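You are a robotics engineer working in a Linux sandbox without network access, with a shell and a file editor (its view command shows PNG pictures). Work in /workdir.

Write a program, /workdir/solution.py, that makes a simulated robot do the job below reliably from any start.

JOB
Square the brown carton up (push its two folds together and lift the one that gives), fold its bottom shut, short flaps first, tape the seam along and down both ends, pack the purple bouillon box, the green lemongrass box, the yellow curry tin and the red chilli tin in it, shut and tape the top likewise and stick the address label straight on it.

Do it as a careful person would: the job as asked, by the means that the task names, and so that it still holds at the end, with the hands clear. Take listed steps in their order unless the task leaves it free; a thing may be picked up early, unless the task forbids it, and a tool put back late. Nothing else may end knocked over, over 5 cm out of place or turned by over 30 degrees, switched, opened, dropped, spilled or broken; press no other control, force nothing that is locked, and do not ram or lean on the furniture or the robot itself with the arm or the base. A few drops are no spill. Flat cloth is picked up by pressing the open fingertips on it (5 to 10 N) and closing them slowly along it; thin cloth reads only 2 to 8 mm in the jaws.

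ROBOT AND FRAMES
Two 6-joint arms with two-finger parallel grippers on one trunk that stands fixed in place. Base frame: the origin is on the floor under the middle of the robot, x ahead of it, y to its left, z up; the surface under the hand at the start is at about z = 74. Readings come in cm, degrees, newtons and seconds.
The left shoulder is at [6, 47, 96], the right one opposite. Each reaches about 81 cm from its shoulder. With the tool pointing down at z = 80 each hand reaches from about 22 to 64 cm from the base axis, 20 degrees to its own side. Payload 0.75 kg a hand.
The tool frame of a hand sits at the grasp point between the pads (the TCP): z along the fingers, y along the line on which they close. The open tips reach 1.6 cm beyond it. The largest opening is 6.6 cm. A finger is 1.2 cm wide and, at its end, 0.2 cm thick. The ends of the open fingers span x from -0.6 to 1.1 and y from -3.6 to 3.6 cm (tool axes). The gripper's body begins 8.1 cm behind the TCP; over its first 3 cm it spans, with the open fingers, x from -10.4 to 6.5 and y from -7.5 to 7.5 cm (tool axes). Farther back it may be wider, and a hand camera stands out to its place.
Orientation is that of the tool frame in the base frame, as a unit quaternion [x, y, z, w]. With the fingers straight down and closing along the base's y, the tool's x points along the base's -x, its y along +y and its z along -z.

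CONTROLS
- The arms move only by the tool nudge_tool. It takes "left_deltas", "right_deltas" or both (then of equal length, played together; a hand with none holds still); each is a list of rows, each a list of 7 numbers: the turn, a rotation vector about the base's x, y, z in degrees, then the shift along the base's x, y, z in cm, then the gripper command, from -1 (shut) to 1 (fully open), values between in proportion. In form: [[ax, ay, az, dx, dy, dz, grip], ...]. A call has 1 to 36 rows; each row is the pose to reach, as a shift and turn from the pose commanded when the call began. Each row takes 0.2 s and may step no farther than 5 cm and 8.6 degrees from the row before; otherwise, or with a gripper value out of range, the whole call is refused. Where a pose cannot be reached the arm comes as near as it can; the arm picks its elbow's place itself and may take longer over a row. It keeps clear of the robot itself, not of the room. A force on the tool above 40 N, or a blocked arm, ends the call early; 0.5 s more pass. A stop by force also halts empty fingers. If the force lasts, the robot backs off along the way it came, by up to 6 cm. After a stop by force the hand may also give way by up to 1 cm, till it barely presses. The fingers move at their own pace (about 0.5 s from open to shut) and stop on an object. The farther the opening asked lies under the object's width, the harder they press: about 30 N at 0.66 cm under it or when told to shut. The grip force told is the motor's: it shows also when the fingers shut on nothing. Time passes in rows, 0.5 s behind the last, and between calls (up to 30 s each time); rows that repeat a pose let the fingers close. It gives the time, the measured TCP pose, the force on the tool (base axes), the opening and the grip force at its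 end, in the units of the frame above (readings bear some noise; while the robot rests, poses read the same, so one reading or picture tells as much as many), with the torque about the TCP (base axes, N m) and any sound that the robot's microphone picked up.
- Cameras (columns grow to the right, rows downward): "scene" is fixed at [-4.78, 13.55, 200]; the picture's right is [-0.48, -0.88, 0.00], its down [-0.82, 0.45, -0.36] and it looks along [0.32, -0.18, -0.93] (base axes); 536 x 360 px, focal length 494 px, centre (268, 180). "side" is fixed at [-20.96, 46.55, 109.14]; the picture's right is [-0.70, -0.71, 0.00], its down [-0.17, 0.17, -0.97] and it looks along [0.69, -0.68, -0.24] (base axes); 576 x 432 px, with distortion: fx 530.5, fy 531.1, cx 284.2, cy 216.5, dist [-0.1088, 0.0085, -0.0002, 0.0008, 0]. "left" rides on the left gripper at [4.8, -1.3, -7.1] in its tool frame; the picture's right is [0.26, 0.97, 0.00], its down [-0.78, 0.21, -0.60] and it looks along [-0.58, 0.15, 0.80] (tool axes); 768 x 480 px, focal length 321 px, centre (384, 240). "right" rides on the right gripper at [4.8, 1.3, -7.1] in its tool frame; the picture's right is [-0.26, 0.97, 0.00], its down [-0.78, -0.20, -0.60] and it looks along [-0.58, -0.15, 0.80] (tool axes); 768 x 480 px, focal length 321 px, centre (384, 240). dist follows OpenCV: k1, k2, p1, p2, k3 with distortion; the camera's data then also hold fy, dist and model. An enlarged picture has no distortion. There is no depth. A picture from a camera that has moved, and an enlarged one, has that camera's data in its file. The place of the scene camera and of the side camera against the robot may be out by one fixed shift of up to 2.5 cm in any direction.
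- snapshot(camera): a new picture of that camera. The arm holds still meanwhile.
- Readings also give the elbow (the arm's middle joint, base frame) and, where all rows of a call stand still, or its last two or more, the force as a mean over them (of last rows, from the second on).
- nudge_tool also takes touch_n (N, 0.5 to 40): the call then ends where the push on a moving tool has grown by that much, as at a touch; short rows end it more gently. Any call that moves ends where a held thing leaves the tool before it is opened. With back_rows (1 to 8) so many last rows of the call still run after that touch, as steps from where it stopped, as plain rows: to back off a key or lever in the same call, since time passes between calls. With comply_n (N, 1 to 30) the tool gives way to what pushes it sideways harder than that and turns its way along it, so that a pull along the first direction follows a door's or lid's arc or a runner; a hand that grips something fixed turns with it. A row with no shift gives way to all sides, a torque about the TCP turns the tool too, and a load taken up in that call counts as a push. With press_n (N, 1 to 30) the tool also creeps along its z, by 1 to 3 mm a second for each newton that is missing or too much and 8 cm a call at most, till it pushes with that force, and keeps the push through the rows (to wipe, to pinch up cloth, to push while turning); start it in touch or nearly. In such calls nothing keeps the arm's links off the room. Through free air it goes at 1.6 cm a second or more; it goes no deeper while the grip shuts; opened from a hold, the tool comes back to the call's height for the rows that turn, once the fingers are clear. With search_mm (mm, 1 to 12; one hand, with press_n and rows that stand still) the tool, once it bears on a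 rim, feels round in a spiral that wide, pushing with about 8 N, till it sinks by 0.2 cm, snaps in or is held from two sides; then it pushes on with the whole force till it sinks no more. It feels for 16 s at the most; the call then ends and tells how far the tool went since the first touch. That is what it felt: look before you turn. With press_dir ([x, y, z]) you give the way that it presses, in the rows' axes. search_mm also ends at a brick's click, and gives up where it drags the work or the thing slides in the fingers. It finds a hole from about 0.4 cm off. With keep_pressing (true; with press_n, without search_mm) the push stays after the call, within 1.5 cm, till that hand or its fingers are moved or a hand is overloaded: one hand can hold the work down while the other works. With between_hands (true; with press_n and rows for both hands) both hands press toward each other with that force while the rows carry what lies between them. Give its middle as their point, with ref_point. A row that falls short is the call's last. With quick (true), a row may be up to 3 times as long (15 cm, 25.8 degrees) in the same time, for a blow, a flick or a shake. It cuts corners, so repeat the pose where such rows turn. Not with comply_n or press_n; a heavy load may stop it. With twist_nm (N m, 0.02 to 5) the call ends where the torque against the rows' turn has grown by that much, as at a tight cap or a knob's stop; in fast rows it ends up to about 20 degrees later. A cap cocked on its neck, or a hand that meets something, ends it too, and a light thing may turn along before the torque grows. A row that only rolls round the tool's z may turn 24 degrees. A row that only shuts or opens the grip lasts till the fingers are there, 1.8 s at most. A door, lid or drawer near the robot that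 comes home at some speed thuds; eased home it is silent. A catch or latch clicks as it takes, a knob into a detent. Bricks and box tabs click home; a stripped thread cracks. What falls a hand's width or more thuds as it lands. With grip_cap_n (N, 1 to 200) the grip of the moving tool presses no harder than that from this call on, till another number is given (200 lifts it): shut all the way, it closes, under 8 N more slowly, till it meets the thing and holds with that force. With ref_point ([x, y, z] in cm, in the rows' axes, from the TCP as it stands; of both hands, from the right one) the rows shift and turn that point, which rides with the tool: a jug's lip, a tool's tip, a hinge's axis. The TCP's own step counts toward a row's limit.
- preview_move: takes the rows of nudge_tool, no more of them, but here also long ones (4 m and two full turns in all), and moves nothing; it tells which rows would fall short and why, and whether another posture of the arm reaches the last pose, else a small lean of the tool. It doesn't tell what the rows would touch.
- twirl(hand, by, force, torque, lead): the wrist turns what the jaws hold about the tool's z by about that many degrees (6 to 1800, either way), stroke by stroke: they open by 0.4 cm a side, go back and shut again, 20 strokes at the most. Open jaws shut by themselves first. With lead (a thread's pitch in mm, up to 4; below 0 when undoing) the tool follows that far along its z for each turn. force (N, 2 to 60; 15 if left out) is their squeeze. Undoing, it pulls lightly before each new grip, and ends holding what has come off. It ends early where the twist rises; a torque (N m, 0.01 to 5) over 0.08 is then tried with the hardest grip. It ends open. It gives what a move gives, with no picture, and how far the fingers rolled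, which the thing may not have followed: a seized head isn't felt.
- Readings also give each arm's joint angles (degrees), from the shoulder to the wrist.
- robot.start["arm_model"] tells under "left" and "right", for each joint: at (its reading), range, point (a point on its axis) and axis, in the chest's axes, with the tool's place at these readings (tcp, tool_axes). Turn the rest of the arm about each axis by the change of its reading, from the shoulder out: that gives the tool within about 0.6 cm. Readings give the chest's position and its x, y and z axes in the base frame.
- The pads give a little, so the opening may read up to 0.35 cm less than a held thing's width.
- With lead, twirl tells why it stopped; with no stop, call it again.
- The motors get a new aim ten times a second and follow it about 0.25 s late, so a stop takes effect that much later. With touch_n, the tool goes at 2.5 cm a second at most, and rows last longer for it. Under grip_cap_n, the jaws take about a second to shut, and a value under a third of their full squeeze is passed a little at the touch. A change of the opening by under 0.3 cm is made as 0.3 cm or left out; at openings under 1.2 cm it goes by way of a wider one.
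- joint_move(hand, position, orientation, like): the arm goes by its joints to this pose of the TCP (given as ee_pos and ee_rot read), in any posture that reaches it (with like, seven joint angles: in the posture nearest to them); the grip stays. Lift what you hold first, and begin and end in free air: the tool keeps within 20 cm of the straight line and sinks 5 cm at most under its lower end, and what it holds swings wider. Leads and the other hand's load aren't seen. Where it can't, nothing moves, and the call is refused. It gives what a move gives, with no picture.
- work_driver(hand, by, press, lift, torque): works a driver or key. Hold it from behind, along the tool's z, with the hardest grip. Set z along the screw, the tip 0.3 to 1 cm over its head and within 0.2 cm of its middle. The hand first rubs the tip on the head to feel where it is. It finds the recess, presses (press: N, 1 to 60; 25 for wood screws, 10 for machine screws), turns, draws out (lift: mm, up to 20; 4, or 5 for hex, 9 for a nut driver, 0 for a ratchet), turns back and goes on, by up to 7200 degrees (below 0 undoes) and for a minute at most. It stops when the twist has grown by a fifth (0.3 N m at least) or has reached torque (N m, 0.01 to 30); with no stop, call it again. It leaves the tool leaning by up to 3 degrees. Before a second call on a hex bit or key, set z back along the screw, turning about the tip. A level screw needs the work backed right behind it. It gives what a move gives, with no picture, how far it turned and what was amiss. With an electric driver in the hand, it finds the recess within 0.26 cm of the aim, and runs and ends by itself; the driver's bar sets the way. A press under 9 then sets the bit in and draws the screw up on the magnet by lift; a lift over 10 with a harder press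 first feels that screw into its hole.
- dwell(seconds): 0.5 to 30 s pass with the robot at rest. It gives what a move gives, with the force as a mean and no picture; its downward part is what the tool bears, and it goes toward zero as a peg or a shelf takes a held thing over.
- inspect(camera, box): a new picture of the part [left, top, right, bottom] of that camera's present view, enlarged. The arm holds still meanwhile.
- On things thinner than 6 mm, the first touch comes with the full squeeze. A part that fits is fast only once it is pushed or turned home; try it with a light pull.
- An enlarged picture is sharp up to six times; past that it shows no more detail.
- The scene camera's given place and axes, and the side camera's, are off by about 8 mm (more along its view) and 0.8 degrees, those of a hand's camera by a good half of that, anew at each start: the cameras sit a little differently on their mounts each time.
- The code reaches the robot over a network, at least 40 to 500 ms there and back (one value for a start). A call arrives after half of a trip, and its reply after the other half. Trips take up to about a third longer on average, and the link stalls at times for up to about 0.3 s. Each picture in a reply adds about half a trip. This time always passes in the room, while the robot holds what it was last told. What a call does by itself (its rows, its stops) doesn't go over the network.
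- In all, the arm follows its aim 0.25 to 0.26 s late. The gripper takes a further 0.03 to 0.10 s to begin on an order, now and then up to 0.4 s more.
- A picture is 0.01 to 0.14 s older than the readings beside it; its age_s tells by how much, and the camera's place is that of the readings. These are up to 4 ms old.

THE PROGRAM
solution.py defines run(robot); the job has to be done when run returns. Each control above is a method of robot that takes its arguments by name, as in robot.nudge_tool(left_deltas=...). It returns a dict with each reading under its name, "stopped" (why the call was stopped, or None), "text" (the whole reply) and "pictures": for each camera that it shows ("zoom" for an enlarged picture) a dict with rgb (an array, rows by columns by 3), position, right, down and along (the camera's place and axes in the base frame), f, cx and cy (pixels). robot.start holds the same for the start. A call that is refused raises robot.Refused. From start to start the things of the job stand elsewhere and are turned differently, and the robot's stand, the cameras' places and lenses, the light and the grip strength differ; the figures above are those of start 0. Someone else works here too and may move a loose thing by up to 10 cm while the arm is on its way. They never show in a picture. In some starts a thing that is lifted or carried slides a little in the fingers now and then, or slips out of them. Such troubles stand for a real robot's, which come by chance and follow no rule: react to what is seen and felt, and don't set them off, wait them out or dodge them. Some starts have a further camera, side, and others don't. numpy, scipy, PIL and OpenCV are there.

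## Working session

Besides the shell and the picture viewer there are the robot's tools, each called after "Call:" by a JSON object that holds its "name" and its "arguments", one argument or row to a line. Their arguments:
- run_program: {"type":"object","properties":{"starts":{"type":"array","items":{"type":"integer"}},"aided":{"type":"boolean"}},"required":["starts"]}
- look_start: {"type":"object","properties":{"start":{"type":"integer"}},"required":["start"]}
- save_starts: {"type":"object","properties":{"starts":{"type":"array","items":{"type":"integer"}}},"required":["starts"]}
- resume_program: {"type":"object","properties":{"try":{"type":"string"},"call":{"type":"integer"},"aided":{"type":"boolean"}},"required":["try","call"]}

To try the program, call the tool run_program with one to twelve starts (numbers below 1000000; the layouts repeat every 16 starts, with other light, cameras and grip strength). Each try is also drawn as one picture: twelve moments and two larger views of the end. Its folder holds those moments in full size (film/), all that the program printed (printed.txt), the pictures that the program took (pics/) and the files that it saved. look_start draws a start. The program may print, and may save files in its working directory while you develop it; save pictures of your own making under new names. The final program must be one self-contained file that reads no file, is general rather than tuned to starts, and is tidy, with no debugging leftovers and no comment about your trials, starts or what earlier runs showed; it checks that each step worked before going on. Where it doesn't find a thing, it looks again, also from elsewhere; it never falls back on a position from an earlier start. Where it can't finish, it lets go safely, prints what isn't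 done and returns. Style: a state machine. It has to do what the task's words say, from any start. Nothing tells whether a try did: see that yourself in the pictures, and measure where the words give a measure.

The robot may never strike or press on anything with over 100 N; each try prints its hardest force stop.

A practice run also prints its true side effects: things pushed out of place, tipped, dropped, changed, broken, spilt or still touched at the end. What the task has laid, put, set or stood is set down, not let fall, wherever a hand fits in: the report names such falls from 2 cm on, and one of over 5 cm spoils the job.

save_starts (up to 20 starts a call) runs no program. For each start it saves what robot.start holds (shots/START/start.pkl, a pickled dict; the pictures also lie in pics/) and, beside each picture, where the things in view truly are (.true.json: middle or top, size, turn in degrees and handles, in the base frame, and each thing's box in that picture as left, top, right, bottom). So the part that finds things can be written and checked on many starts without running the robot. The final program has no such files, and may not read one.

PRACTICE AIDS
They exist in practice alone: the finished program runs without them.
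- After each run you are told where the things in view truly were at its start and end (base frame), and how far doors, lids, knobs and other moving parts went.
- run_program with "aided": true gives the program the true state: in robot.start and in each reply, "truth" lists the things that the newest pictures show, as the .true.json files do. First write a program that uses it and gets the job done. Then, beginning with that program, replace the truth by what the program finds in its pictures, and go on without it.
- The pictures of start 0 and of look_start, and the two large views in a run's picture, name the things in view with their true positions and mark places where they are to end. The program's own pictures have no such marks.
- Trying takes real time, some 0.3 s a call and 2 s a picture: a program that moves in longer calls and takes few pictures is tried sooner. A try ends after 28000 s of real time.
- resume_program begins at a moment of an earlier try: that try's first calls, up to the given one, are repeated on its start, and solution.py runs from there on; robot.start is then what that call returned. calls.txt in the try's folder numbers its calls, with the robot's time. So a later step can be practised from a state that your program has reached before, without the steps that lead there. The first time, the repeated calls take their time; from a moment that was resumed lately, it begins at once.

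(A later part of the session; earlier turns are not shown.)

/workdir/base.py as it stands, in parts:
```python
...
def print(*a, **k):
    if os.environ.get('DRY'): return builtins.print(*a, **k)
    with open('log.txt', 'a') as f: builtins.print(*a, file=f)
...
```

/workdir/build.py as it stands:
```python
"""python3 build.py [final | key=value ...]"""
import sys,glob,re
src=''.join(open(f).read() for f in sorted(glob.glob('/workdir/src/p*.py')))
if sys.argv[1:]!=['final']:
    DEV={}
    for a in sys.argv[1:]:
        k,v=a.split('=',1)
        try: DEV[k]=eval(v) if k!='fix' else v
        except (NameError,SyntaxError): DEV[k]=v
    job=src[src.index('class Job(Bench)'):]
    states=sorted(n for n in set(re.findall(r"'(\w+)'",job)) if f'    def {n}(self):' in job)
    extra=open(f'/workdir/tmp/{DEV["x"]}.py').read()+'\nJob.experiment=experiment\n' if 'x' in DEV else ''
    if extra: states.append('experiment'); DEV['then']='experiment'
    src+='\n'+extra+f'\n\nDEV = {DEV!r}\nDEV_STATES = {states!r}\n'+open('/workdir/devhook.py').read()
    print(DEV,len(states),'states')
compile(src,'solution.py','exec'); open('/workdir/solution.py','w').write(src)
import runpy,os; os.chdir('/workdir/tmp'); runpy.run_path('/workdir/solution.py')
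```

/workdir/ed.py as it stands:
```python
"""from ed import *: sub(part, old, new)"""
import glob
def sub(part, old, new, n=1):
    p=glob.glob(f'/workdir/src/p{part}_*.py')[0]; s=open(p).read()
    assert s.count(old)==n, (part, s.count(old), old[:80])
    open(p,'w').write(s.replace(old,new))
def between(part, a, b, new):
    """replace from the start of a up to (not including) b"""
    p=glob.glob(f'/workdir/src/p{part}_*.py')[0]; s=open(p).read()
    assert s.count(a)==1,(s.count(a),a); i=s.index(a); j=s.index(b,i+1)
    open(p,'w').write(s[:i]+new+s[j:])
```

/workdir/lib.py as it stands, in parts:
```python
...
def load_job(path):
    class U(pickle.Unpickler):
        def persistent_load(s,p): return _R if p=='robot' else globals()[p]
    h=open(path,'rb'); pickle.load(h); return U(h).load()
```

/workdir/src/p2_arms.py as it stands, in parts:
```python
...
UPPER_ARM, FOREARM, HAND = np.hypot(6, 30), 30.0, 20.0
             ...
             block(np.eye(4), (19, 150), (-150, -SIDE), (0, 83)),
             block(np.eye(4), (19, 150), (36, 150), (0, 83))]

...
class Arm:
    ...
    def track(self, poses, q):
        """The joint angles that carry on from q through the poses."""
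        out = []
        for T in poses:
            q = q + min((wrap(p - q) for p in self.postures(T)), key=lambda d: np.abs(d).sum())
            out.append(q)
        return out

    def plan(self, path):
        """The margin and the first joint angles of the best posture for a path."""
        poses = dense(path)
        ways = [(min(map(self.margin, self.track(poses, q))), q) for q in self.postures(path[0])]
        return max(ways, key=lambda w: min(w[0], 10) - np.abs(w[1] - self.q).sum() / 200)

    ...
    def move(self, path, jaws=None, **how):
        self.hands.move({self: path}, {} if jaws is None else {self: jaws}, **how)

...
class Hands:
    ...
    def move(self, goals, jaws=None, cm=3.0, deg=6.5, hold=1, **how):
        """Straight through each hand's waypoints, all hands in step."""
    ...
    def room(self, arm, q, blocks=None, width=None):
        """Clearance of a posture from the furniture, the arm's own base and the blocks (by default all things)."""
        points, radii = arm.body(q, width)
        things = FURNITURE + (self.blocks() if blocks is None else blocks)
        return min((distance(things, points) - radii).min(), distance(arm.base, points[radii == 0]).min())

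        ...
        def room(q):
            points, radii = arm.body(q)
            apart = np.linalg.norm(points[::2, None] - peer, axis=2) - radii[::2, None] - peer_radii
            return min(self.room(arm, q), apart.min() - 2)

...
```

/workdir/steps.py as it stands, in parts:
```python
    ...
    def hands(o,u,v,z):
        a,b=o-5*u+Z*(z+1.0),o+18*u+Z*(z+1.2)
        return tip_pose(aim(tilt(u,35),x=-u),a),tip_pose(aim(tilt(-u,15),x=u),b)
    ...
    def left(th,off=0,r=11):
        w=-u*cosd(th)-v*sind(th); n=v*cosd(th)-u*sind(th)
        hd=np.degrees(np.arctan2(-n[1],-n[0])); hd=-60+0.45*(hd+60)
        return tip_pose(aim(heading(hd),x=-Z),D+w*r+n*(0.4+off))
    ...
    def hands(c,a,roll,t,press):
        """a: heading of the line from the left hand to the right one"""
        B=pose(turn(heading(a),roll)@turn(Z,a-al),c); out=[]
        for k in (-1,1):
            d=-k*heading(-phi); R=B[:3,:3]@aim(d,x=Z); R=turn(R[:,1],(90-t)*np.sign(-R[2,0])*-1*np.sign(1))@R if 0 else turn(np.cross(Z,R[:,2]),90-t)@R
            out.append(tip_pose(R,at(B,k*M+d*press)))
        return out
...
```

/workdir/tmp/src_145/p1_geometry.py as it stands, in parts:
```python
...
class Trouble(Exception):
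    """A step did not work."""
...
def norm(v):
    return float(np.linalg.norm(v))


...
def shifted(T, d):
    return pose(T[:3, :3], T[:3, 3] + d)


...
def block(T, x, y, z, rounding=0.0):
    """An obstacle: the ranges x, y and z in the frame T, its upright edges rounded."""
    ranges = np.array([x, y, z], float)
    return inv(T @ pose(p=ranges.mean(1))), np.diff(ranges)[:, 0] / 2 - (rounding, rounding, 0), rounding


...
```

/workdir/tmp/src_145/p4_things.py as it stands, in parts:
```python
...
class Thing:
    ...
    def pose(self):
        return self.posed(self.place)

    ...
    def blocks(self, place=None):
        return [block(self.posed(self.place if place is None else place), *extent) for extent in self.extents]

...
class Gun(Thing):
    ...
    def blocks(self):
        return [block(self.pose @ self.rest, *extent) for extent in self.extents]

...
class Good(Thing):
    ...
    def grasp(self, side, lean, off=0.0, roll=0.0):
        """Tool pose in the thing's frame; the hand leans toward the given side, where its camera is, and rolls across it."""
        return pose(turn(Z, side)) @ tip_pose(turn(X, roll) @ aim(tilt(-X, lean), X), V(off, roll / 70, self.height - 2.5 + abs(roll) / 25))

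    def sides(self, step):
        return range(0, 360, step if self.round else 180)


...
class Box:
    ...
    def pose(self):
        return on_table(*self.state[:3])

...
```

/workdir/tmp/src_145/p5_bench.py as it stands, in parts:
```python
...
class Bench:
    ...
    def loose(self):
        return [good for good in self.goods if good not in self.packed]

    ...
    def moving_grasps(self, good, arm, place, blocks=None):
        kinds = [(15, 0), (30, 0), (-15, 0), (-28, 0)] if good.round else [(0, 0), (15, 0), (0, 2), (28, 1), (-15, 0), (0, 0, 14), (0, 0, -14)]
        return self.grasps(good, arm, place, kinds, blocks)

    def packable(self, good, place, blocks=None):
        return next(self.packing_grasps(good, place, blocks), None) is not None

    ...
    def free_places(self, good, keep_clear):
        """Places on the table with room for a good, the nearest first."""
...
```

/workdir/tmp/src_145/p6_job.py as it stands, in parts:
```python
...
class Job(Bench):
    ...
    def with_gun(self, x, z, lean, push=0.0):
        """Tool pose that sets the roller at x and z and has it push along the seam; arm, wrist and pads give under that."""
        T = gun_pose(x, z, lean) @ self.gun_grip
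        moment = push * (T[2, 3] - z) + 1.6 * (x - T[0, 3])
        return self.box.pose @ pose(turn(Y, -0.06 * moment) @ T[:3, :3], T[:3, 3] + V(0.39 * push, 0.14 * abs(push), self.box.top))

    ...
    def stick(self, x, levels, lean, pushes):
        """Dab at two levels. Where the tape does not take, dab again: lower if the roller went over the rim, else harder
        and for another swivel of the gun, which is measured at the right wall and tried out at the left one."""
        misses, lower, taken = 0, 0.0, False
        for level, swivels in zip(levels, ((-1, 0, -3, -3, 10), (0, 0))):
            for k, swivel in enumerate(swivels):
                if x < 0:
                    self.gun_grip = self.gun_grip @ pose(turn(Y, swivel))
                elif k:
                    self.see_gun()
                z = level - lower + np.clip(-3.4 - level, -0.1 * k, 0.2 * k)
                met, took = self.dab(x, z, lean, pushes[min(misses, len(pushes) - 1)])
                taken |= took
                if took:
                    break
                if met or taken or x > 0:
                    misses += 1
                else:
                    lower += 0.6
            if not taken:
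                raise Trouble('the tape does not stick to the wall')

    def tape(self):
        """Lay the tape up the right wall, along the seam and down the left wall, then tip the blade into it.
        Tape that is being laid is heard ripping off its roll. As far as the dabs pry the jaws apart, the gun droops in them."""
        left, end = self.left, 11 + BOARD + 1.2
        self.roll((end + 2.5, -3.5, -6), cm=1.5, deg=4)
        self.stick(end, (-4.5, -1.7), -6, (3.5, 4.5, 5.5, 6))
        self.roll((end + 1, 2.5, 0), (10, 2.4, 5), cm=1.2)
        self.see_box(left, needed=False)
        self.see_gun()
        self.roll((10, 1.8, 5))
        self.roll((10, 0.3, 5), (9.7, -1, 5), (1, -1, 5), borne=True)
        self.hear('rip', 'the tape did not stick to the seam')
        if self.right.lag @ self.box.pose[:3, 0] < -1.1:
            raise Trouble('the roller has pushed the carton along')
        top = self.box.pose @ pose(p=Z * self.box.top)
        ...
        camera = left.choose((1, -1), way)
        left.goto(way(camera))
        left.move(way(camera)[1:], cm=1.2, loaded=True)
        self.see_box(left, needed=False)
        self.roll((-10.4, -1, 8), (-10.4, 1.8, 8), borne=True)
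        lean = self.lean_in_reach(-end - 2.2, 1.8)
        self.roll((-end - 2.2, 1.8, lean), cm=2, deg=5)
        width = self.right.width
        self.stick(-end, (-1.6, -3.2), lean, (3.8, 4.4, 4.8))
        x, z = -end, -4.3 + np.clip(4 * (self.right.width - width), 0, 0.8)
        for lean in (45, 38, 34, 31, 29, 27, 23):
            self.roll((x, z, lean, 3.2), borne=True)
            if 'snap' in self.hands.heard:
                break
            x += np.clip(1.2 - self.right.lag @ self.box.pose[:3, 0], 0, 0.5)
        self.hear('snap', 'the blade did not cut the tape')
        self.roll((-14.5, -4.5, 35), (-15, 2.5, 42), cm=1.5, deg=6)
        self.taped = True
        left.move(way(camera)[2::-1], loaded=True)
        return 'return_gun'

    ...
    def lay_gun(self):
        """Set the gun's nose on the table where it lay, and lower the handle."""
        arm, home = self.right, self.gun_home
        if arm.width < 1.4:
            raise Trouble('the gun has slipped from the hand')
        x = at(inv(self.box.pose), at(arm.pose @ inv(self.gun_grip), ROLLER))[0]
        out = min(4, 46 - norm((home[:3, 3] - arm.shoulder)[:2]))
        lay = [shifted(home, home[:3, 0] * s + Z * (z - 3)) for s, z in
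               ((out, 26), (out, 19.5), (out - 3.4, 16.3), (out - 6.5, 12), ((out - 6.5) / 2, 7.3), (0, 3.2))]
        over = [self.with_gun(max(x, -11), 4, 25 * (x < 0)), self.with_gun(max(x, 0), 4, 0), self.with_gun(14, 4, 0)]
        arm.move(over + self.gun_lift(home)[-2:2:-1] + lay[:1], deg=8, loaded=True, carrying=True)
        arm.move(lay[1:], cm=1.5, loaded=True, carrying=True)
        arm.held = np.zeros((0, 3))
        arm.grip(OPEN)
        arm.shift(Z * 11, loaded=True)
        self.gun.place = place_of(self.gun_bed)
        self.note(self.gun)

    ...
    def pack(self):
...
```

```bash
cd /workdir && ls runs/145_start120/job_*pack* | tail -6; cat src/p4_things.py | sed -n 1,140p; cat > tmp/g120.py <<'EOF'
from lib import *
job=load_job(sorted(glob.glob('runs/145_start120/job_8[3-9]*pack.pkl'))[0]); self=job; good=job.loose[0]
print(good.place,job.leeway,job.label.place,job.border,job.edge)
for arm in job.hands.arms:
    Ks=list(job.moving_grasps(good,arm,good.place)); print(arm.side,len(Ks))
    for K in Ks: print((good.pose@K)[:3,[0,2]].T.round(2).tolist())
arm=job.left
for kind in [(15, 0), (30, 0), (45,0), (-15, 0), (-28, 0)]:
  for side in good.sides(20):
    T=good.pose@good.grasp(side,*kind); path=[shifted(T,Z*6),T]
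    reach=max(norm(T[:3, 3] - HAND * T[:3, 2] - arm.shoulder) for T in path); m,q=arm.plan(path)
    if reach<59.6 and m>4: print(kind,side,round(reach),round(m),[round(job.hands.room(arm,x,job.hands.blocks([good.name]),good.width+1.7),1) for x in arm.track(path,q)])
places=job.free_places(good,job.box.blocks()); print(len(places),[p.tolist() for p in places if job.packable(good,p)])
EOF
PYTHONPATH=.:$PYTHONPATH python3 tmp/g120.py
```

```text
runs/145_start120/job_774.8_pack.pkl
runs/145_start120/job_801.1_pack.pkl
runs/145_start120/job_817.5_pack.pkl
runs/145_start120/job_820.6_pack.pkl
runs/145_start120/job_836.5_pack.pkl
runs/145_start120/job_852.4_pack.pkl


# -------------------------------------------------------------------- things

BOARD, FLAP = 0.35, 7.55
FRONT, RIGHT, BACK, LEFT = range(4)
HALVES = 11, 7.5, 11, 7.5
CUBE = grid((0, 1), (0, 1), (0, 1))
ROLLER, HANDLE = V(14.15, -5.05, 0), V(-4.8, -1.8, 0)
GUN_LEVEL = 2.9


def carton_solids(square, upper, lower):
    """Walls and flaps in the front wall's frame: x along it, y from the upper flaps to the lower ones, z inward.
    square is the angle between the walls; a flap's angle is 0 when open and 90 when shut."""
    across, corner, out = V(cosd(square), 0, sind(square)), V(-11, 0, BOARD / 2), []
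    for k, (d, length) in enumerate(((X, 22), (across, 15), (-X, 22), (-across, 15))):
        outward, half = V(d[2], 0, -d[0]), (5.1, 4.72)[k % 2]
        out.append(corner - Y * half + CUBE @ np.array([d * length, Y * 2 * half, outward * BOARD]))
        for end, a in ((-Y, upper[k]), (Y, lower[k])):
            along, face = end * cosd(a) - outward * sind(a), outward * cosd(a) + end * sind(a)
            hinge = corner + end * half + (outward - face) * BOARD / 2 + d * BOARD
            out.append(hinge + CUBE @ np.array([d * (length - 2 * BOARD), along * FLAP, face * BOARD]))
        corner = corner + d * length
    return np.array(out)


def alike(*solids):
    """The solids with equally many corners."""
    return np.array([np.resize(S, (max(map(len, solids)), 3)) for S in solids])


FLAT_CARTON = carton_solids(2, [0] * 4, [0] * 4) + Z * BOARD / 2
GUN_RED = alike(drum(3.7, 0.9, 3.7, (2.4, 2.6)), grid((-15.3, -2.4), (-2.85, -0.75), (-1.5, 1.5)))
RED_BESIDE_PLATE = GUN_RED.clip([[(-99, 2.2, -9)], [(-99, -9, -9)]], [[(99, 9, 9)], [(-3.8, 9, 9)]]) * (1, 1, -1)
GUN_TAPE = alike(drum(3.7, 0.9, 5.42, (-2.4, 2.4)), drum(*ROLLER[:2], 1.25, (-2.4, 2.4)))


class Thing:
    """Something rigid that lies on the table. place is its x, y and yaw, once it has been seen.
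    extents are the blocks that it takes up; region and yaws tell where it is sought; least is the share of its rim that must show."""

    def __init__(self, name, colour, solids, extents, region, yaws, around=None, least=0.55):
        self.name, self.colour, self.solids, self.extents, self.least = name, colour, solids, extents, least
        self.region, self.yaws, self.around = region, yaws, around
        self.place, self.level, self.share = None, 0.0, 0.0

    def posed(self, place):
        return shifted(on_table(*place), Z * self.level)

    @property
    def pose(self):
        return self.posed(self.place)

    @property
    def points(self):
        return at(self.pose, self.solids).reshape(-1, 3)

    def blocks(self, place=None):
        return [block(self.posed(self.place if place is None else place), *extent) for extent in self.extents]

    def fit(self, views, place, spread=0.8, reach=12, more=0.0):
        """Refine a place; tells whether the thing is there, with that much more of its rim than the least."""
        spread = spread, spread, 5 * spread if len(self.yaws) > 1 else 1e-3
        fit = Fit(views, self.colour, lambda x: at(self.posed(x), self.solids), place, spread, reach)
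        found = fit.share > self.least + more and fit.count > 14 and np.trace(fit.cov[:2, :2]) < 0.06
        if found:
            self.place, self.share = fit.x, fit.share
        return found

    def match(self, view, region=None):
        """The best contrast in a picture, and its x, y and yaw."""
        top = TABLE + self.level + self.solids[0][:, 2].max() - 0.3
        return search(view, self.colour, self.solids, top, region or self.region, self.yaws, self.around)

    def seek(self, view, region=None):
        """The likeliest place in a picture, or None."""
        score, *place = self.match(view, region)
        return V(*place) if score > 0.3 else None


class Gun(Thing):
    """The tape gun at rest. roll is its turn about its handle: 0 with its hub up, as it is picked up for use,
    180 with its plate up, and -90 when it stands on the tape and the end of the handle."""

    def __init__(self, roll, region, yaws):
        red, least, rise, level = {0: (GUN_RED, 0.55, 0, GUN_LEVEL), 180: (RED_BESIDE_PLATE, 0.4, 0, GUN_LEVEL),
                                   -90: (GUN_RED[1:], 0.57, 21.5, 4.9)}[roll]
        self.roll, self.standing, self.rest = roll, rise > 0, pose(turn(Y, -rise) @ turn(X, roll), Z * level)
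        extents = ((-15.4, -2), (-3, -0.6), (-1.7, 1.7)), ((-1.8, 9.2), (-4.6, 6.4), (-3, 3.1), 5.5), ((-3, 15.4), (-6.3, -1), (-3, 2.6))
        super().__init__('tape gun', 'red', at(self.rest, red), extents, region, yaws, least=least)

    def blocks(self):
        return [block(self.pose @ self.rest, *extent) for extent in self.extents]

    def seek(self, view):
        """Of a standing gun only the sloping handle is sure to show red; the roll of tape tells which way round it is."""
        place = super().seek(view)
        if place is None or not self.standing:
            return place
        middle = pose(p=self.solids[0].mean(0) * (1, 1, 0))
        about = lambda x, y, yaw: place_of(on_table(*place) @ middle @ pose(turn(Z, yaw), (x, y, 0)) @ inv(middle))
        near = lambda yaw: [about(*d) for d in product(range(-3, 4), range(-3, 4), range(yaw - 40, yaw + 41, 5))]
        ways = [likeliest([view], 'red', lambda x: at(self.posed(x), self.solids), near(yaw)) for yaw in (0, 180)]
        return likeliest([view], 'tape', lambda x: at(self.posed(x) @ self.rest, GUN_TAPE), ways)


class Good(Thing):
    """One of the things to pack; row is its side of the carton."""

    def __init__(self, name, colour, size, row):
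        length, self.width, self.height = size
        self.row, self.round, r = row, length == self.width, self.width / 2
        extent = (-length / 2, length / 2), (-r, r), (0, self.height)
        if self.round:
            solids = alike(drum(0, 0, r - 0.3, (self.height - 0.05, self.height)), drum(0, 0, r - 0.12, (0, self.height - 0.9)))
            self.hull = drum(0, 0, r, extent[2])
        else:
            solids, self.hull = alike(grid(*extent)), grid(*extent, 4)
        super().__init__(name, colour, solids, [extent + (r * self.round,)], (18, 68, -34, 36), [0] if self.round else range(0, 180, 6))

    def grasp(self, side, lean, off=0.0, roll=0.0):
        """Tool pose in the thing's frame; the hand leans toward the given side, where its camera is, and rolls across it."""
        return pose(turn(Z, side)) @ tip_pose(turn(X, roll) @ aim(tilt(-X, lean), X), V(off, roll / 70, self.height - 2.5 + abs(roll) / 25))

    def sides(self, step):
        return range(0, 360, step if self.round else 180)


def new_things():
    """The goods in the order of packing, the flat carton, the tape gun and the label on its feeder."""
    goods = [Good('purple bouillon box', 'purple', (9.8, 5.0, 3.2), 1), Good('green lemongrass box', 'green', (11.0, 4.4, 3.4), -1),
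             Good('yellow curry tin', 'yellow', (5.2, 5.2, 3.8), 1), Good('red chilli tin', 'red', (4.6, 4.6, 3.6), -1)]
    flat = Thing('carton', 'card', FLAT_CARTON, [((-11.4, 26.4), (-12.7, 12.7), (0, 1.4))], (22, 62, -36, 10), range(-150, -28, 4))
    gun = Gun(0, (26, 72, -68, -20), range(-80, 81, 4))
    paper, feeder = ((-5.7, 5.7), (-3.8, 3.8), (7.48, 7.52)), ((-3.4, 8.5), (-6, 6), (0, 7.5))
    overhang = (-6, 0), (-4.1, 4.1), (5.4, 7.8)
    label = Thing('address label', 'paper', alike(grid(*paper)), [overhang, feeder], (42, 70, -4, 32), range(-50, 51, 4), [grid(*feeder)])
    return goods, flat, gun, label

[59.07 31.23  0.  ] 0.0 [ 62.92  21.61 -14.41] 22 28.429665942857326
left 0
right 0
(15, 0) 40 59 6 [np.float64(0.4), np.float64(-2.2)]
(15, 0) 60 57 12 [np.float64(0.9), np.float64(-1.7)]
(15, 0) 80 55 16 [np.float64(1.9), np.float64(-1.3)]
(15, 0) 100 53 20 [np.float64(1.9), np.float64(-1.3)]
(15, 0) 120 52 23 [np.float64(0.9), np.float64(-1.7)]
(15, 0) 140 51 25 [np.float64(0.6), np.float64(-2.2)]
(15, 0) 160 50 26 [np.float64(0.6), np.float64(-1.9)]
(15, 0) 180 50 26 [np.float64(0.8), np.float64(-0.8)]
(15, 0) 200 51 24 [np.float64(0.5), np.float64(-0.8)]
(15, 0) 220 53 21 [np.float64(0.4), np.float64(-1.2)]
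(15, 0) 240 55 18 [np.float64(0.8), np.float64(-1.2)]
(15, 0) 260 57 13 [np.float64(1.4), np.float64(-0.9)]
(15, 0) 280 58 8 [np.float64(2.5), np.float64(-0.1)]
(30, 0) 80 55 14 [np.float64(1.0), np.float64(-3.7)]
(30, 0) 100 52 21 [np.float64(1.0), np.float64(-3.7)]
(30, 0) 120 48 26 [np.float64(0.2), np.float64(-3.7)]
(30, 0) 140 46 17 [np.float64(-0.1), np.float64(-3.0)]
(30, 0) 160 45 8 [np.float64(-0.1), np.float64(-2.3)]
(30, 0) 180 45 13 [np.float64(0.5), np.float64(-0.8)]
(30, 0) 200 47 26 [np.float64(0.2), np.float64(-0.2)]
(30, 0) 220 50 23 [np.float64(0.4), np.float64(-0.9)]
(30, 0) 240 54 16 [np.float64(0.4), np.float64(-1.2)]
(30, 0) 260 58 7 [np.float64(1.0), np.float64(-2.2)]
(45, 0) 80 56 8 [np.float64(-0.4), np.float64(-6.2)]
(45, 0) 100 51 18 [np.float64(-0.4), np.float64(-5.7)]
(45, 0) 120 46 25 [np.float64(-0.4), np.float64(-4.6)]
(45, 0) 140 42 16 [np.float64(-0.6), np.float64(-3.6)]
(45, 0) 180 41 10 [np.float64(-0.1), np.float64(-2.7)]
(45, 0) 200 44 26 [np.float64(0.1), np.float64(-0.3)]
(45, 0) 220 49 21 [np.float64(0.3), np.float64(-0.6)]
(45, 0) 240 54 12 [np.float64(-0.1), np.float64(-1.5)]
(-15, 0) 0 50 16 [np.float64(0.8), np.float64(-0.8)]
(-15, 0) 20 51 24 [np.float64(0.5), np.float64(-0.8)]
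(-15, 0) 40 53 21 [np.float64(0.4), np.float64(-1.2)]
(-15, 0) 60 55 18 [np.float64(0.8), np.float64(-1.2)]
(-15, 0) 80 57 13 [np.float64(1.4), np.float64(-0.9)]
(-15, 0) 100 58 8 [np.float64(2.5), np.float64(-0.1)]
(-15, 0) 220 59 6 [np.float64(0.4), np.float64(-2.2)]
(-15, 0) 240 57 12 [np.float64(0.9), np.float64(-1.7)]
(-15, 0) 260 55 16 [np.float64(1.9), np.float64(-0.6)]
(-15, 0) 280 53 20 [np.float64(1.9), np.float64(-0.6)]
(-15, 0) 300 52 23 [np.float64(0.9), np.float64(-1.7)]
(-15, 0) 320 51 25 [np.float64(0.6), np.float64(-2.2)]
(-28, 0) 0 46 15 [np.float64(0.5), np.float64(-0.8)]
(-28, 0) 20 48 27 [np.float64(0.3), np.float64(-0.2)]
(-28, 0) 40 51 23 [np.float64(0.4), np.float64(-0.7)]
(-28, 0) 60 54 17 [np.float64(0.4), np.float64(-1.2)]
(-28, 0) 80 58 8 [np.float64(1.1), np.float64(-2.0)]
(-28, 0) 240 59 5 [np.float64(0.2), np.float64(-3.9)]
(-28, 0) 260 55 14 [np.float64(1.1), np.float64(-3.9)]
(-28, 0) 280 52 21 [np.float64(1.1), np.float64(-3.9)]
(-28, 0) 300 49 26 [np.float64(0.2), np.float64(-3.9)]
(-28, 0) 320 46 19 [np.float64(0.0), np.float64(-3.9)]
355 [[41.429665942857326, 12.0, 0.0], [39.929665942857326, 12.0, 0.0], [38.429665942857326, 13.5, 0.0], [38.429665942857326, 12.0, 0.0], [39.929665942857326, 10.5, 0.0], [36.929665942857326, 13.5, 0.0], [41.429665942857326, 9.0, 0.0], [35.429665942857326, 15.0, 0.0], [38.429665942857326, 10.5, 0.0], [36.929665942857326, 12.0, 0.0], [39.929665942857326, 9.0, 0.0], [35.429665942857326, 13.5, 0.0], [41.429665942857326, 7.5, 0.0], [33.929665942857326, 15.0, 0.0], [36.929665942857326, 10.5, 0.0], [38.429665942857326, 9.0, 0.0], [32.429665942857326, 16.5, 0.0], [35.429665942857326, 12.0, 0.0], [33.929665942857326, 13.5, 0.0], [32.429665942857326, 15.0, 0.0], [36.929665942857326, 9.0, 0.0], [35.429665942857326,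 10.5, 0.0], [38.429665942857326, 7.5, 0.0], [33.929665942857326, 12.0, 0.0], [30.929665942857326, 16.5, 0.0], [32.429665942857326, 13.5, 0.0], [35.429665942857326, 9.0, 0.0], [36.929665942857326, 7.5, 0.0], [30.929665942857326, 15.0, 0.0], [33.929665942857326, 10.5, 0.0], [38.429665942857326, 6.0, 0.0], [32.429665942857326, 12.0, 0.0], [30.929665942857326, 13.5, 0.0], [35.429665942857326, 7.5, 0.0], [33.929665942857326, 9.0, 0.0], [36.929665942857326, 6.0, 0.0], [32.429665942857326, 10.5, 0.0], [30.929665942857326, 12.0, 0.0], [33.929665942857326, 7.5, 0.0], [35.429665942857326, 6.0, 0.0], [32.429665942857326, 9.0, 0.0], [30.929665942857326, 10.5, 0.0], [33.929665942857326, 6.0, 0.0], [32.429665942857326, 7.5, 0.0], [30.929665942857326, 9.0, 0.0], [32.429665942857326, 6.0, 0.0], [30.929665942857326, 7.5, 0.0], [33.929665942857326, 4.5, 0.0], [36.929665942857326, 4.5, 0.0], [35.429665942857326, 4.5, 0.0], [32.429665942857326, 4.5, 0.0], [30.929665942857326, 6.0, 0.0], [30.929665942857326, 4.5, 0.0], [32.429665942857326, 3.0, 0.0], [30.929665942857326, 3.0, 0.0], [33.929665942857326, 3.0, 0.0], [38.429665942857326, 3.0, 0.0], [30.929665942857326, 1.5, 0.0], [35.429665942857326, 3.0, 0.0], [32.429665942857326, 1.5, 0.0], [30.929665942857326, 0.0, 0.0], [59.429665942857326, -18.0, 0.0], [59.429665942857326, -19.5, 0.0], [59.429665942857326, -21.0, 0.0], [59.429665942857326, -22.5, 0.0], [57.929665942857326, -22.5, 0.0], [57.929665942857326, -21.0, 0.0], [57.929665942857326, -18.0, 0.0], [57.929665942857326, -19.5, 0.0], [59.429665942857326, -24.0, 0.0], [57.929665942857326, -24.0, 0.0], [56.429665942857326, -24.0, 0.0], [59.429665942857326, -25.5, 0.0], [57.929665942857326, -25.5, 0.0], [56.429665942857326, -25.5, 0.0], [59.429665942857326, -27.0, 0.0], [30.929665942857326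, -28.5, 0.0], [30.929665942857326, -30.0, 0.0]]
```

```bash
cd /workdir && sed -n 664,857p src/p6_job.py
```

```text
    def find_gun(self):
        """Check that the gun is back in its place; if it has fallen, see where and how it lies, and rescue it."""
        self.park(self.left, self.right)
        guns = [Gun(roll, (20, 78, -68, -2), range(-180, 180, 4)) for roll in (0, 180, -90)]
        for view in self.views(guns[0].region, [self.right]) if self.gun_home is not None else ():
            lying = max(guns[:2], key=lambda gun: gun.match(view))
            found = [gun for gun in (lying, guns[2]) if self.confirm(gun, view, gun.seek(view))]
            if not found:
                continue
            gun = max(found, key=lambda gun: gun.share - gun.least)
            self.note(gun)
            if gun.roll == 0 and (gap(gun.pose, self.gun_bed) < (3.5, 15)).all():
                self.gun.place, self.gun_home, self.rescues = gun.place, None, 0
            elif self.rescues < RESCUES:
                self.rescues += 1
                self.rescue_gun(gun)
                return 'find_gun'
            break
        return 'check_tape' if self.taped else 'hold_shut'

    def rescue_gun(self, gun):
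        """Lift the gun by the end of its handle, so that it hangs, and lay it in its place: with its hub up if the arm can turn it so,
        else the other way up for a second go. If it stood on its edge, tip it over there."""
        arm, bed = self.right, self.gun_bed
        high = arm.shoulder + unit((bed[:3, 3] - arm.shoulder) * (1, 1, 0)) * 38 + Z * 21

        def approach(roll, x, twist, lean, camera):
            p = at(gun.rest, V(x, HANDLE[1], 0))
            grip = gun.pose @ pose(turn(X, roll) @ aim(tilt(X, lean), camera * heading(twist)), V(*p[:2], max(p[2], 2.5)))
            return [grip @ pose(p=-7 * Z), grip]

        def path(flip, hold, short, skew, round_about):
            (over, grip), x, camera = approach(*hold), hold[1], hold[-1]
            nose = lambda a, z: V(15.4 - short * a / 72, HANDLE[1], z)
            lay = [bed @ pose(turn(Z, skew)) @ pose(aim(tilt(X, b), camera * flip * X), nose(a, z) + turn(Y, a) @ V(x - 15.4, 0, GUN_LEVEL))
                   for a, z, b in ((72, 5, 35), (72, 0, 35), (55, 0, 25), (38, 0, 10), (20, 0, 0), (0, 0.2, -10))]
            if gun.standing:
                lay[-1] = pose(turn(bed[:3, 0], 45 * flip) @ lay[-1][:3, :3], lay[-1][:3, 3] + Z * 1.5)
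            R, p, yaw = grip[:3, :3], grip[:3, 3], wrap(bearing(lay[0][:3, 1]) - bearing(grip[:3, 1]))
            yaw -= 360 * np.sign(yaw) * round_about
            lift = [pose(R, p + (high - p) * (1 - cosd(a), 1 - cosd(a), sind(a))) for a in (20, 40, 60)]
            swing = [pose(turn(Z, yaw * t) @ aim(-Z, R[:, 0]), high) for t in np.linspace(0, 1, 7)]
            return [over, grip] + lift + swing + lay

        def free(way, *parts):
            """The hand may go farther to the side of the table than elsewhere, as far as the gun's own place was free."""
            blocks, hand = self.hands.blocks([gun.name]) + list(parts), np.vstack([at(T, arm.shapes[5]) for T in way])
            return (distance(blocks + FURNITURE[:2] + arm.base, hand).min() > 0.35
                    and self.hands.allows(arm, way, blocks, 5, min(-2.5, bed[1, 3] - 8 + SIDE)))
        self.see_box()
        holds = product((0, 20, -20, 40, -40), (-13.3, -11, -8.5), (0, 14, -14), (0, 20, -20, 40, -40, 55), (1, -1))
        untried = lambda grip: not any((gap(grip, F) < (3, 25)).all() for _, F in self.failed)
        holds = [hold for hold in holds if untried(approach(*hold)[1]) and free(approach(*hold), *gun.blocks()[1:])]
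        plans = product((-1, 1) if gun.roll == 180 else (1, -1), holds[:40], (0, 8), (0, 9, -9), (0, 1))
        hangs_well = lambda flip, hold, *_: flip > 0 or hold[1] < -12
        how = next((how for how in plans if hangs_well(*how) and free(path(*how))), None)
        if how is None:
            self.drag_gun(gun, high)
            return
        arm.grip(5, hold=0)
        arm.goto(path(*how))
        self.sight(gun, arm)
        way = path(*how)
        self.failed.append((arm, way[1]))
        arm.move(way[:2], cm=1.5)
        arm.grip(0, grip_cap_n=200)
        if not 1.4 < arm.width < 3.8:
            raise Trouble('missed the gun\'s handle')
        self.failed.clear()

        def lower():
            arm.move(way[-6:], cm=1.5, loaded=True, carrying=True)
            arm.grip(5)
        self.put_back = lower
        arm.move(way[2:-5], cm=2, loaded=True, carrying=True)
        self.put_back = None
        lower()
        arm.shift(Z * 11, loaded=True)
        self.gun.place = place_of(bed)
        self.note(self.gun)

    def drag_gun(self, gun, toward):
        """Bring a handle that cannot be got at nearer to a point: the fingertips press on the roll of a lying gun and push that of a standing one."""
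        arm, blocks = self.right, self.hands.blocks([gun.name])
        tape, tail = at(gun.pose @ gun.rest, GUN_TAPE), at(gun.pose, (-13, HANDLE[1], 0))
        room = lambda d: min(1.5, distance(blocks + FURNITURE[1:] + arm.base, np.vstack([gun.points, *tape]) + d).min())
        pull = max((heading(a) * cm for a in range(0, 360, 20) for cm in (7, 11)),
                   key=lambda d: 2 * (room(d / 2) + room(d)) - norm((tail + d - toward)[:2]))
        top = V(*tape[0].mean(0)[:2], tape[0][:, 2].max()) - gun.standing * (5 * unit(pull) + 2 * Z)
        poses = [tip_pose(aim(tilt((top - arm.shoulder) * (1, 1, 0), lean), heading(gun.place[2] + a)), top)
                 for lean in (10, 25, 40, -10) for a in (90, 270, 0, 180)]
        paths = [[shifted(T, d) for d in (Z * 7, Z * (0.4 if gun.standing else 1.5), pull)] for T in poses]
        path = next((path for path in paths if self.hands.allows(arm, path, blocks, 3, -3.5)), None)
        if path is None:
            raise Trouble('no way to get at the fallen gun')
        arm.grip(3, hold=0)
        arm.goto(path)
        arm.move(path[1], cm=1.5)
        if not gun.standing:
            arm.feel(-Z, 4)
        arm.move([shifted(arm.goal, d - Z * 0.4) for d in (0, pull)], cm=1, loaded=True)
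        arm.shift(Z * 9, loaded=True)
        gun.place[:2] += pull[:2]
        self.note(gun)

    def check_tape(self):
        box = self.box
        self.see_box()
        self.centre_box()
        seam = at(box.pose, [(x, y, box.top) for x in np.arange(-10.5, 11, 0.5) for y in (-0.7, 0.7)])
        aside = box.pose[:3, 1] * 4.7
        views, ends = [self.eyes.scene(box.points)], []
        self.hands.move({}, {arm: OPEN for arm in self.hands.arms}, hold=0)
        for arm in self.hands.arms:
            end = at(box.pose, [(-11.35 * arm.sign, y, box.top - z) for z in (0.8, 1.6, 2.4, 3.2) for y in (-0.7, 0.7)])
            sides = [box.pose[:3, :3] @ V(-x * arm.sign, y, 14) for x in (11, 16) for y in (-6, 0, 6)]
            views.append(self.peek(arm, end.mean(0), sides))
            ends.append(coverage(views[-1], end, aside))
            self.park(arm)
        if max(coverage(view, seam, aside) for view in views) < 0.93 or min(ends) < 0.85:
            raise Trouble('the tape does not cover the seam and both ends')
        self.done = 6 if box.upright else 3
        return 'stick_label' if box.upright else 'turn_over'

    def hold_shut(self):
        """After trouble with the shutting or the taping: press the long flaps down again."""
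        box, left = self.box, self.left
        box.known = {LEFT, RIGHT}
        self.see_box()
        self.centre_box()
        press = lambda x, z: box.pose @ tip_pose(aim(tilt(X, 45), -X), V(x, 0, box.top + z))
        left.grip(OPEN, hold=0)
        left.goto([press(-5, 8), press(-6.3, -3)])
        left.move([press(-5, 0.5), press(-6.3, -3)], cm=1, hold=3, loaded=True)
        self.check_shut()
        self.see_box(left)
        return 'fetch_gun'

    # Turning over and packing

    def turn_over(self):
        """Clasp two opposite edges, roll the carton over about the line between the hands and set it down."""
        box, spot, last = self.box, V(self.work[0], self.work[1] + 1.5), -88
        self.see_box()

        def clasp(arm, middle, line, roll, pitch, press):
            B = pose(turn(heading(line), roll) @ turn(Z, line - bearing(CLASP)), middle)
            inward = arm.sign * heading(-40)
            R = B[:3, :3] @ aim(inward, Z)
            return tip_pose(turn(np.cross(Z, R[:, 2]), 90 - pitch) @ R, at(B, -arm.sign * CLASP + inward * press))

        def legs(way):
            a, b, c = at(box.pose, Z * 11.5), V(43, -8, TABLE + 23), V(*spot, TABLE + 6.4)
            line = box.state[2] + bearing(CLASP)
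            return [[(a + Z * 5, line, 0, 50, -5.5), (a, line, 0, 50, -4.5)], [(a, line, 0, 50, 1.3)],
                    [(a + Z * 5, line, 0, 50, 1.3), (b, -85, 0, 90, 1.6)], [(b, -85, way * r, 90, 1.6) for r in range(30, 181, 30)],
                    [(c + Z * 7, last, 180, 50, 1.3), (c, last, 180, 50, 1.3)],
                    [(c, last, 180, 50, -1), (c + Z * 2, last, 180, 48, -4.5), (c + Z * 8, last, 180, 48, -7)]]
        path = lambda arm, way: [clasp(arm, *x) for leg in legs(way) for x in leg]
        way = max((1, -1), key=lambda way: min(arm.plan(path(arm, way))[0] for arm in self.hands.arms))
        self.hands.move({}, {arm: OPEN for arm in self.hands.arms}, hold=0)
        for arm in self.hands.arms:
            arm.goto(path(arm, way))
        self.see_box(*self.hands.arms)
        for k, (leg, cm) in enumerate(zip(legs(way), (2, 1, 2, 2, 1.5, 1.5))):
            self.hands.move({arm: [clasp(arm, *x) for x in leg] for arm in self.hands.arms}, cm=cm, deg=6, loaded=k > 0)
        self.box = Box((*spot, last + bearing(CLASP)), 90, True)
        self.note(self.box)
        return 'open_top'

    def open_top(self):
        """Bend the long flaps outward, so that the hand fits in."""
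        left, right = self.hands.arms
        box = self.box
        self.park(left, right)
        self.see_box()
        self.centre_box()
        pinches = {right: (FRONT, self.pinch_flap(right, FRONT, 3, (-30, -15, 0, 15, 30), angles=(-55,))),
                   left: (BACK, self.pinch_flap(left, BACK, 5, (45,), angles=(-55,)))}
        flare = lambda angles, r=5.3, **how: self.hands.move(
            {arm: [box.hinge(k) @ shifted(pinch(a, r), Y * min(0, a + 20) / 15 * (arm is left)) for a in angles]
             for arm, (k, pinch) in pinches.items()}, loaded=True, **how)
        flare((-20, -37, -55), deg=5, hold=6)
        flare((-37, -24))
        self.hands.move({}, {left: 4, right: 4}, loaded=True)
        flare((-24,), 12.5)
        box.flaps[[FRONT, BACK]] = -24
        self.note(box)
        self.park(left, right)
        self.see_box()
        if box.flaps[[FRONT, BACK]].max() > -14:
            raise Trouble('the top does not stay open')
        return 'pack'
```

```bash
cd /workdir && python3 - <<'EOF'
from ed import *
sub(6,"""            if not taken:
                raise Trouble('the tape does not stick to the wall')
""","""            if not taken:
                break
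        return taken
""")
sub(6,'''"""Dab at two levels. Where the tape does not take, dab again: lower if the roller went over the rim, else harder
        and for another swivel of the gun, which is measured at the right wall and tried out at the left one."""''','''"""Dab at two levels; tells whether the tape took. Where it does not, dab again: lower if the roller went over the rim,
        else harder and for another swivel of the gun, which is measured at the right wall and tried out at the left one."""''')
sub(6,"""        self.stick(end, (-4.5, -1.7), -6, (3.5, 4.5, 5.5, 6))
""","""        if not self.stick(end, (-4.5, -1.7), -6, (3.5, 4.5, 5.5, 6)):
            raise Trouble('the tape does not stick to the right wall')
""")
sub(6,"        self.stick(-end, (-1.6, -3.2), lean, (3.8, 4.4, 4.8))","        stuck = self.stick(-end, (-1.6, -3.2), lean, (3.8, 4.4, 4.8))")
sub(6,"""        self.taped = True
        left.move(way(camera)[2::-1], loaded=True)
""","""        self.taped = stuck
        left.move(way(camera)[2::-1], loaded=True)
        if not stuck:
            raise Trouble('the tape does not stick to the left wall')
""")
sub(6,"""        over = [self.with_gun(max(x, -11), 4, 25 * (x < 0)), self.with_gun(max(x, 0), 4, 0), self.with_gun(14, 4, 0)]
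        arm.move(over + self""","""        over = [(-15, 2.5, 42)] * int(x < -12) + [(max(x, -11), 4, 25 * (x < 0)), (max(x, 0), 4, 0), (14, 4, 0)]
        arm.move([self.with_gun(*w) for w in over] + self""")
sub(2,"             block(np.eye(4), (19, 150), (36, 150), (0, 83))]","             block(np.eye(4), (19, 48), (36, 150), (0, 83)),\n             block(np.eye(4), (48, 150), (40, 150), (0, 83))]")
EOF
PYTHONPATH=.:$PYTHONPATH python3 tmp/g120.py | head -8 | cut -c1-200; grep -n "FURNITURE" src/*.py | cut -c1-170; grep -h -c "the tape does not stick" runs/1[34]*/log.txt | sort | uniq -c
```

```text
[59.07 31.23  0.  ] 0.0 [ 62.92  21.61 -14.41] 22 28.429665942857326
left 5
[[0.48, 0.84, -0.26], [-0.13, -0.22, -0.97]]
[[-0.17, 0.95, -0.26], [0.04, -0.25, -0.97]]
[[-0.48, 0.84, -0.26], [0.13, -0.22, -0.97]]
[[-0.74, 0.62, -0.26], [0.2, -0.17, -0.97]]
[[0.83, 0.3, 0.47], [0.44, 0.16, -0.88]]
right 0
src/p2_arms.py:10:FURNITURE = [block(np.eye(4), (-50, 150), (-150, 150), (0, TABLE)),
src/p2_arms.py:121:            room = distance(FURNITURE[1:], np.vstack([at(T, self.shapes[-1]) for T in path])).min()
src/p2_arms.py:285:        things = FURNITURE + (self.blocks() if blocks is None else blocks)
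src/p6_job.py:162:            if min(start[0, 3] - self.edge + 1.5, distance(FURNITURE[1:], hand).min() + 0.3, distance(fixed, hand).min() - 0.5) < spare:
src/p6_job.py:715:            return (distance(blocks + FURNITURE[:2] + arm.base, hand).min() > 0.35
src/p6_job.py:753:        room = lambda d: min(1.5, distance(blocks + FURNITURE[1:] + arm.base, np.vstack([gun.points, *tape]) + d).min())
     71 0
      3 1
```

```bash
cd /workdir && python3 build.py && cp -r src tmp/src_146
```

```text
{} 20 states
```

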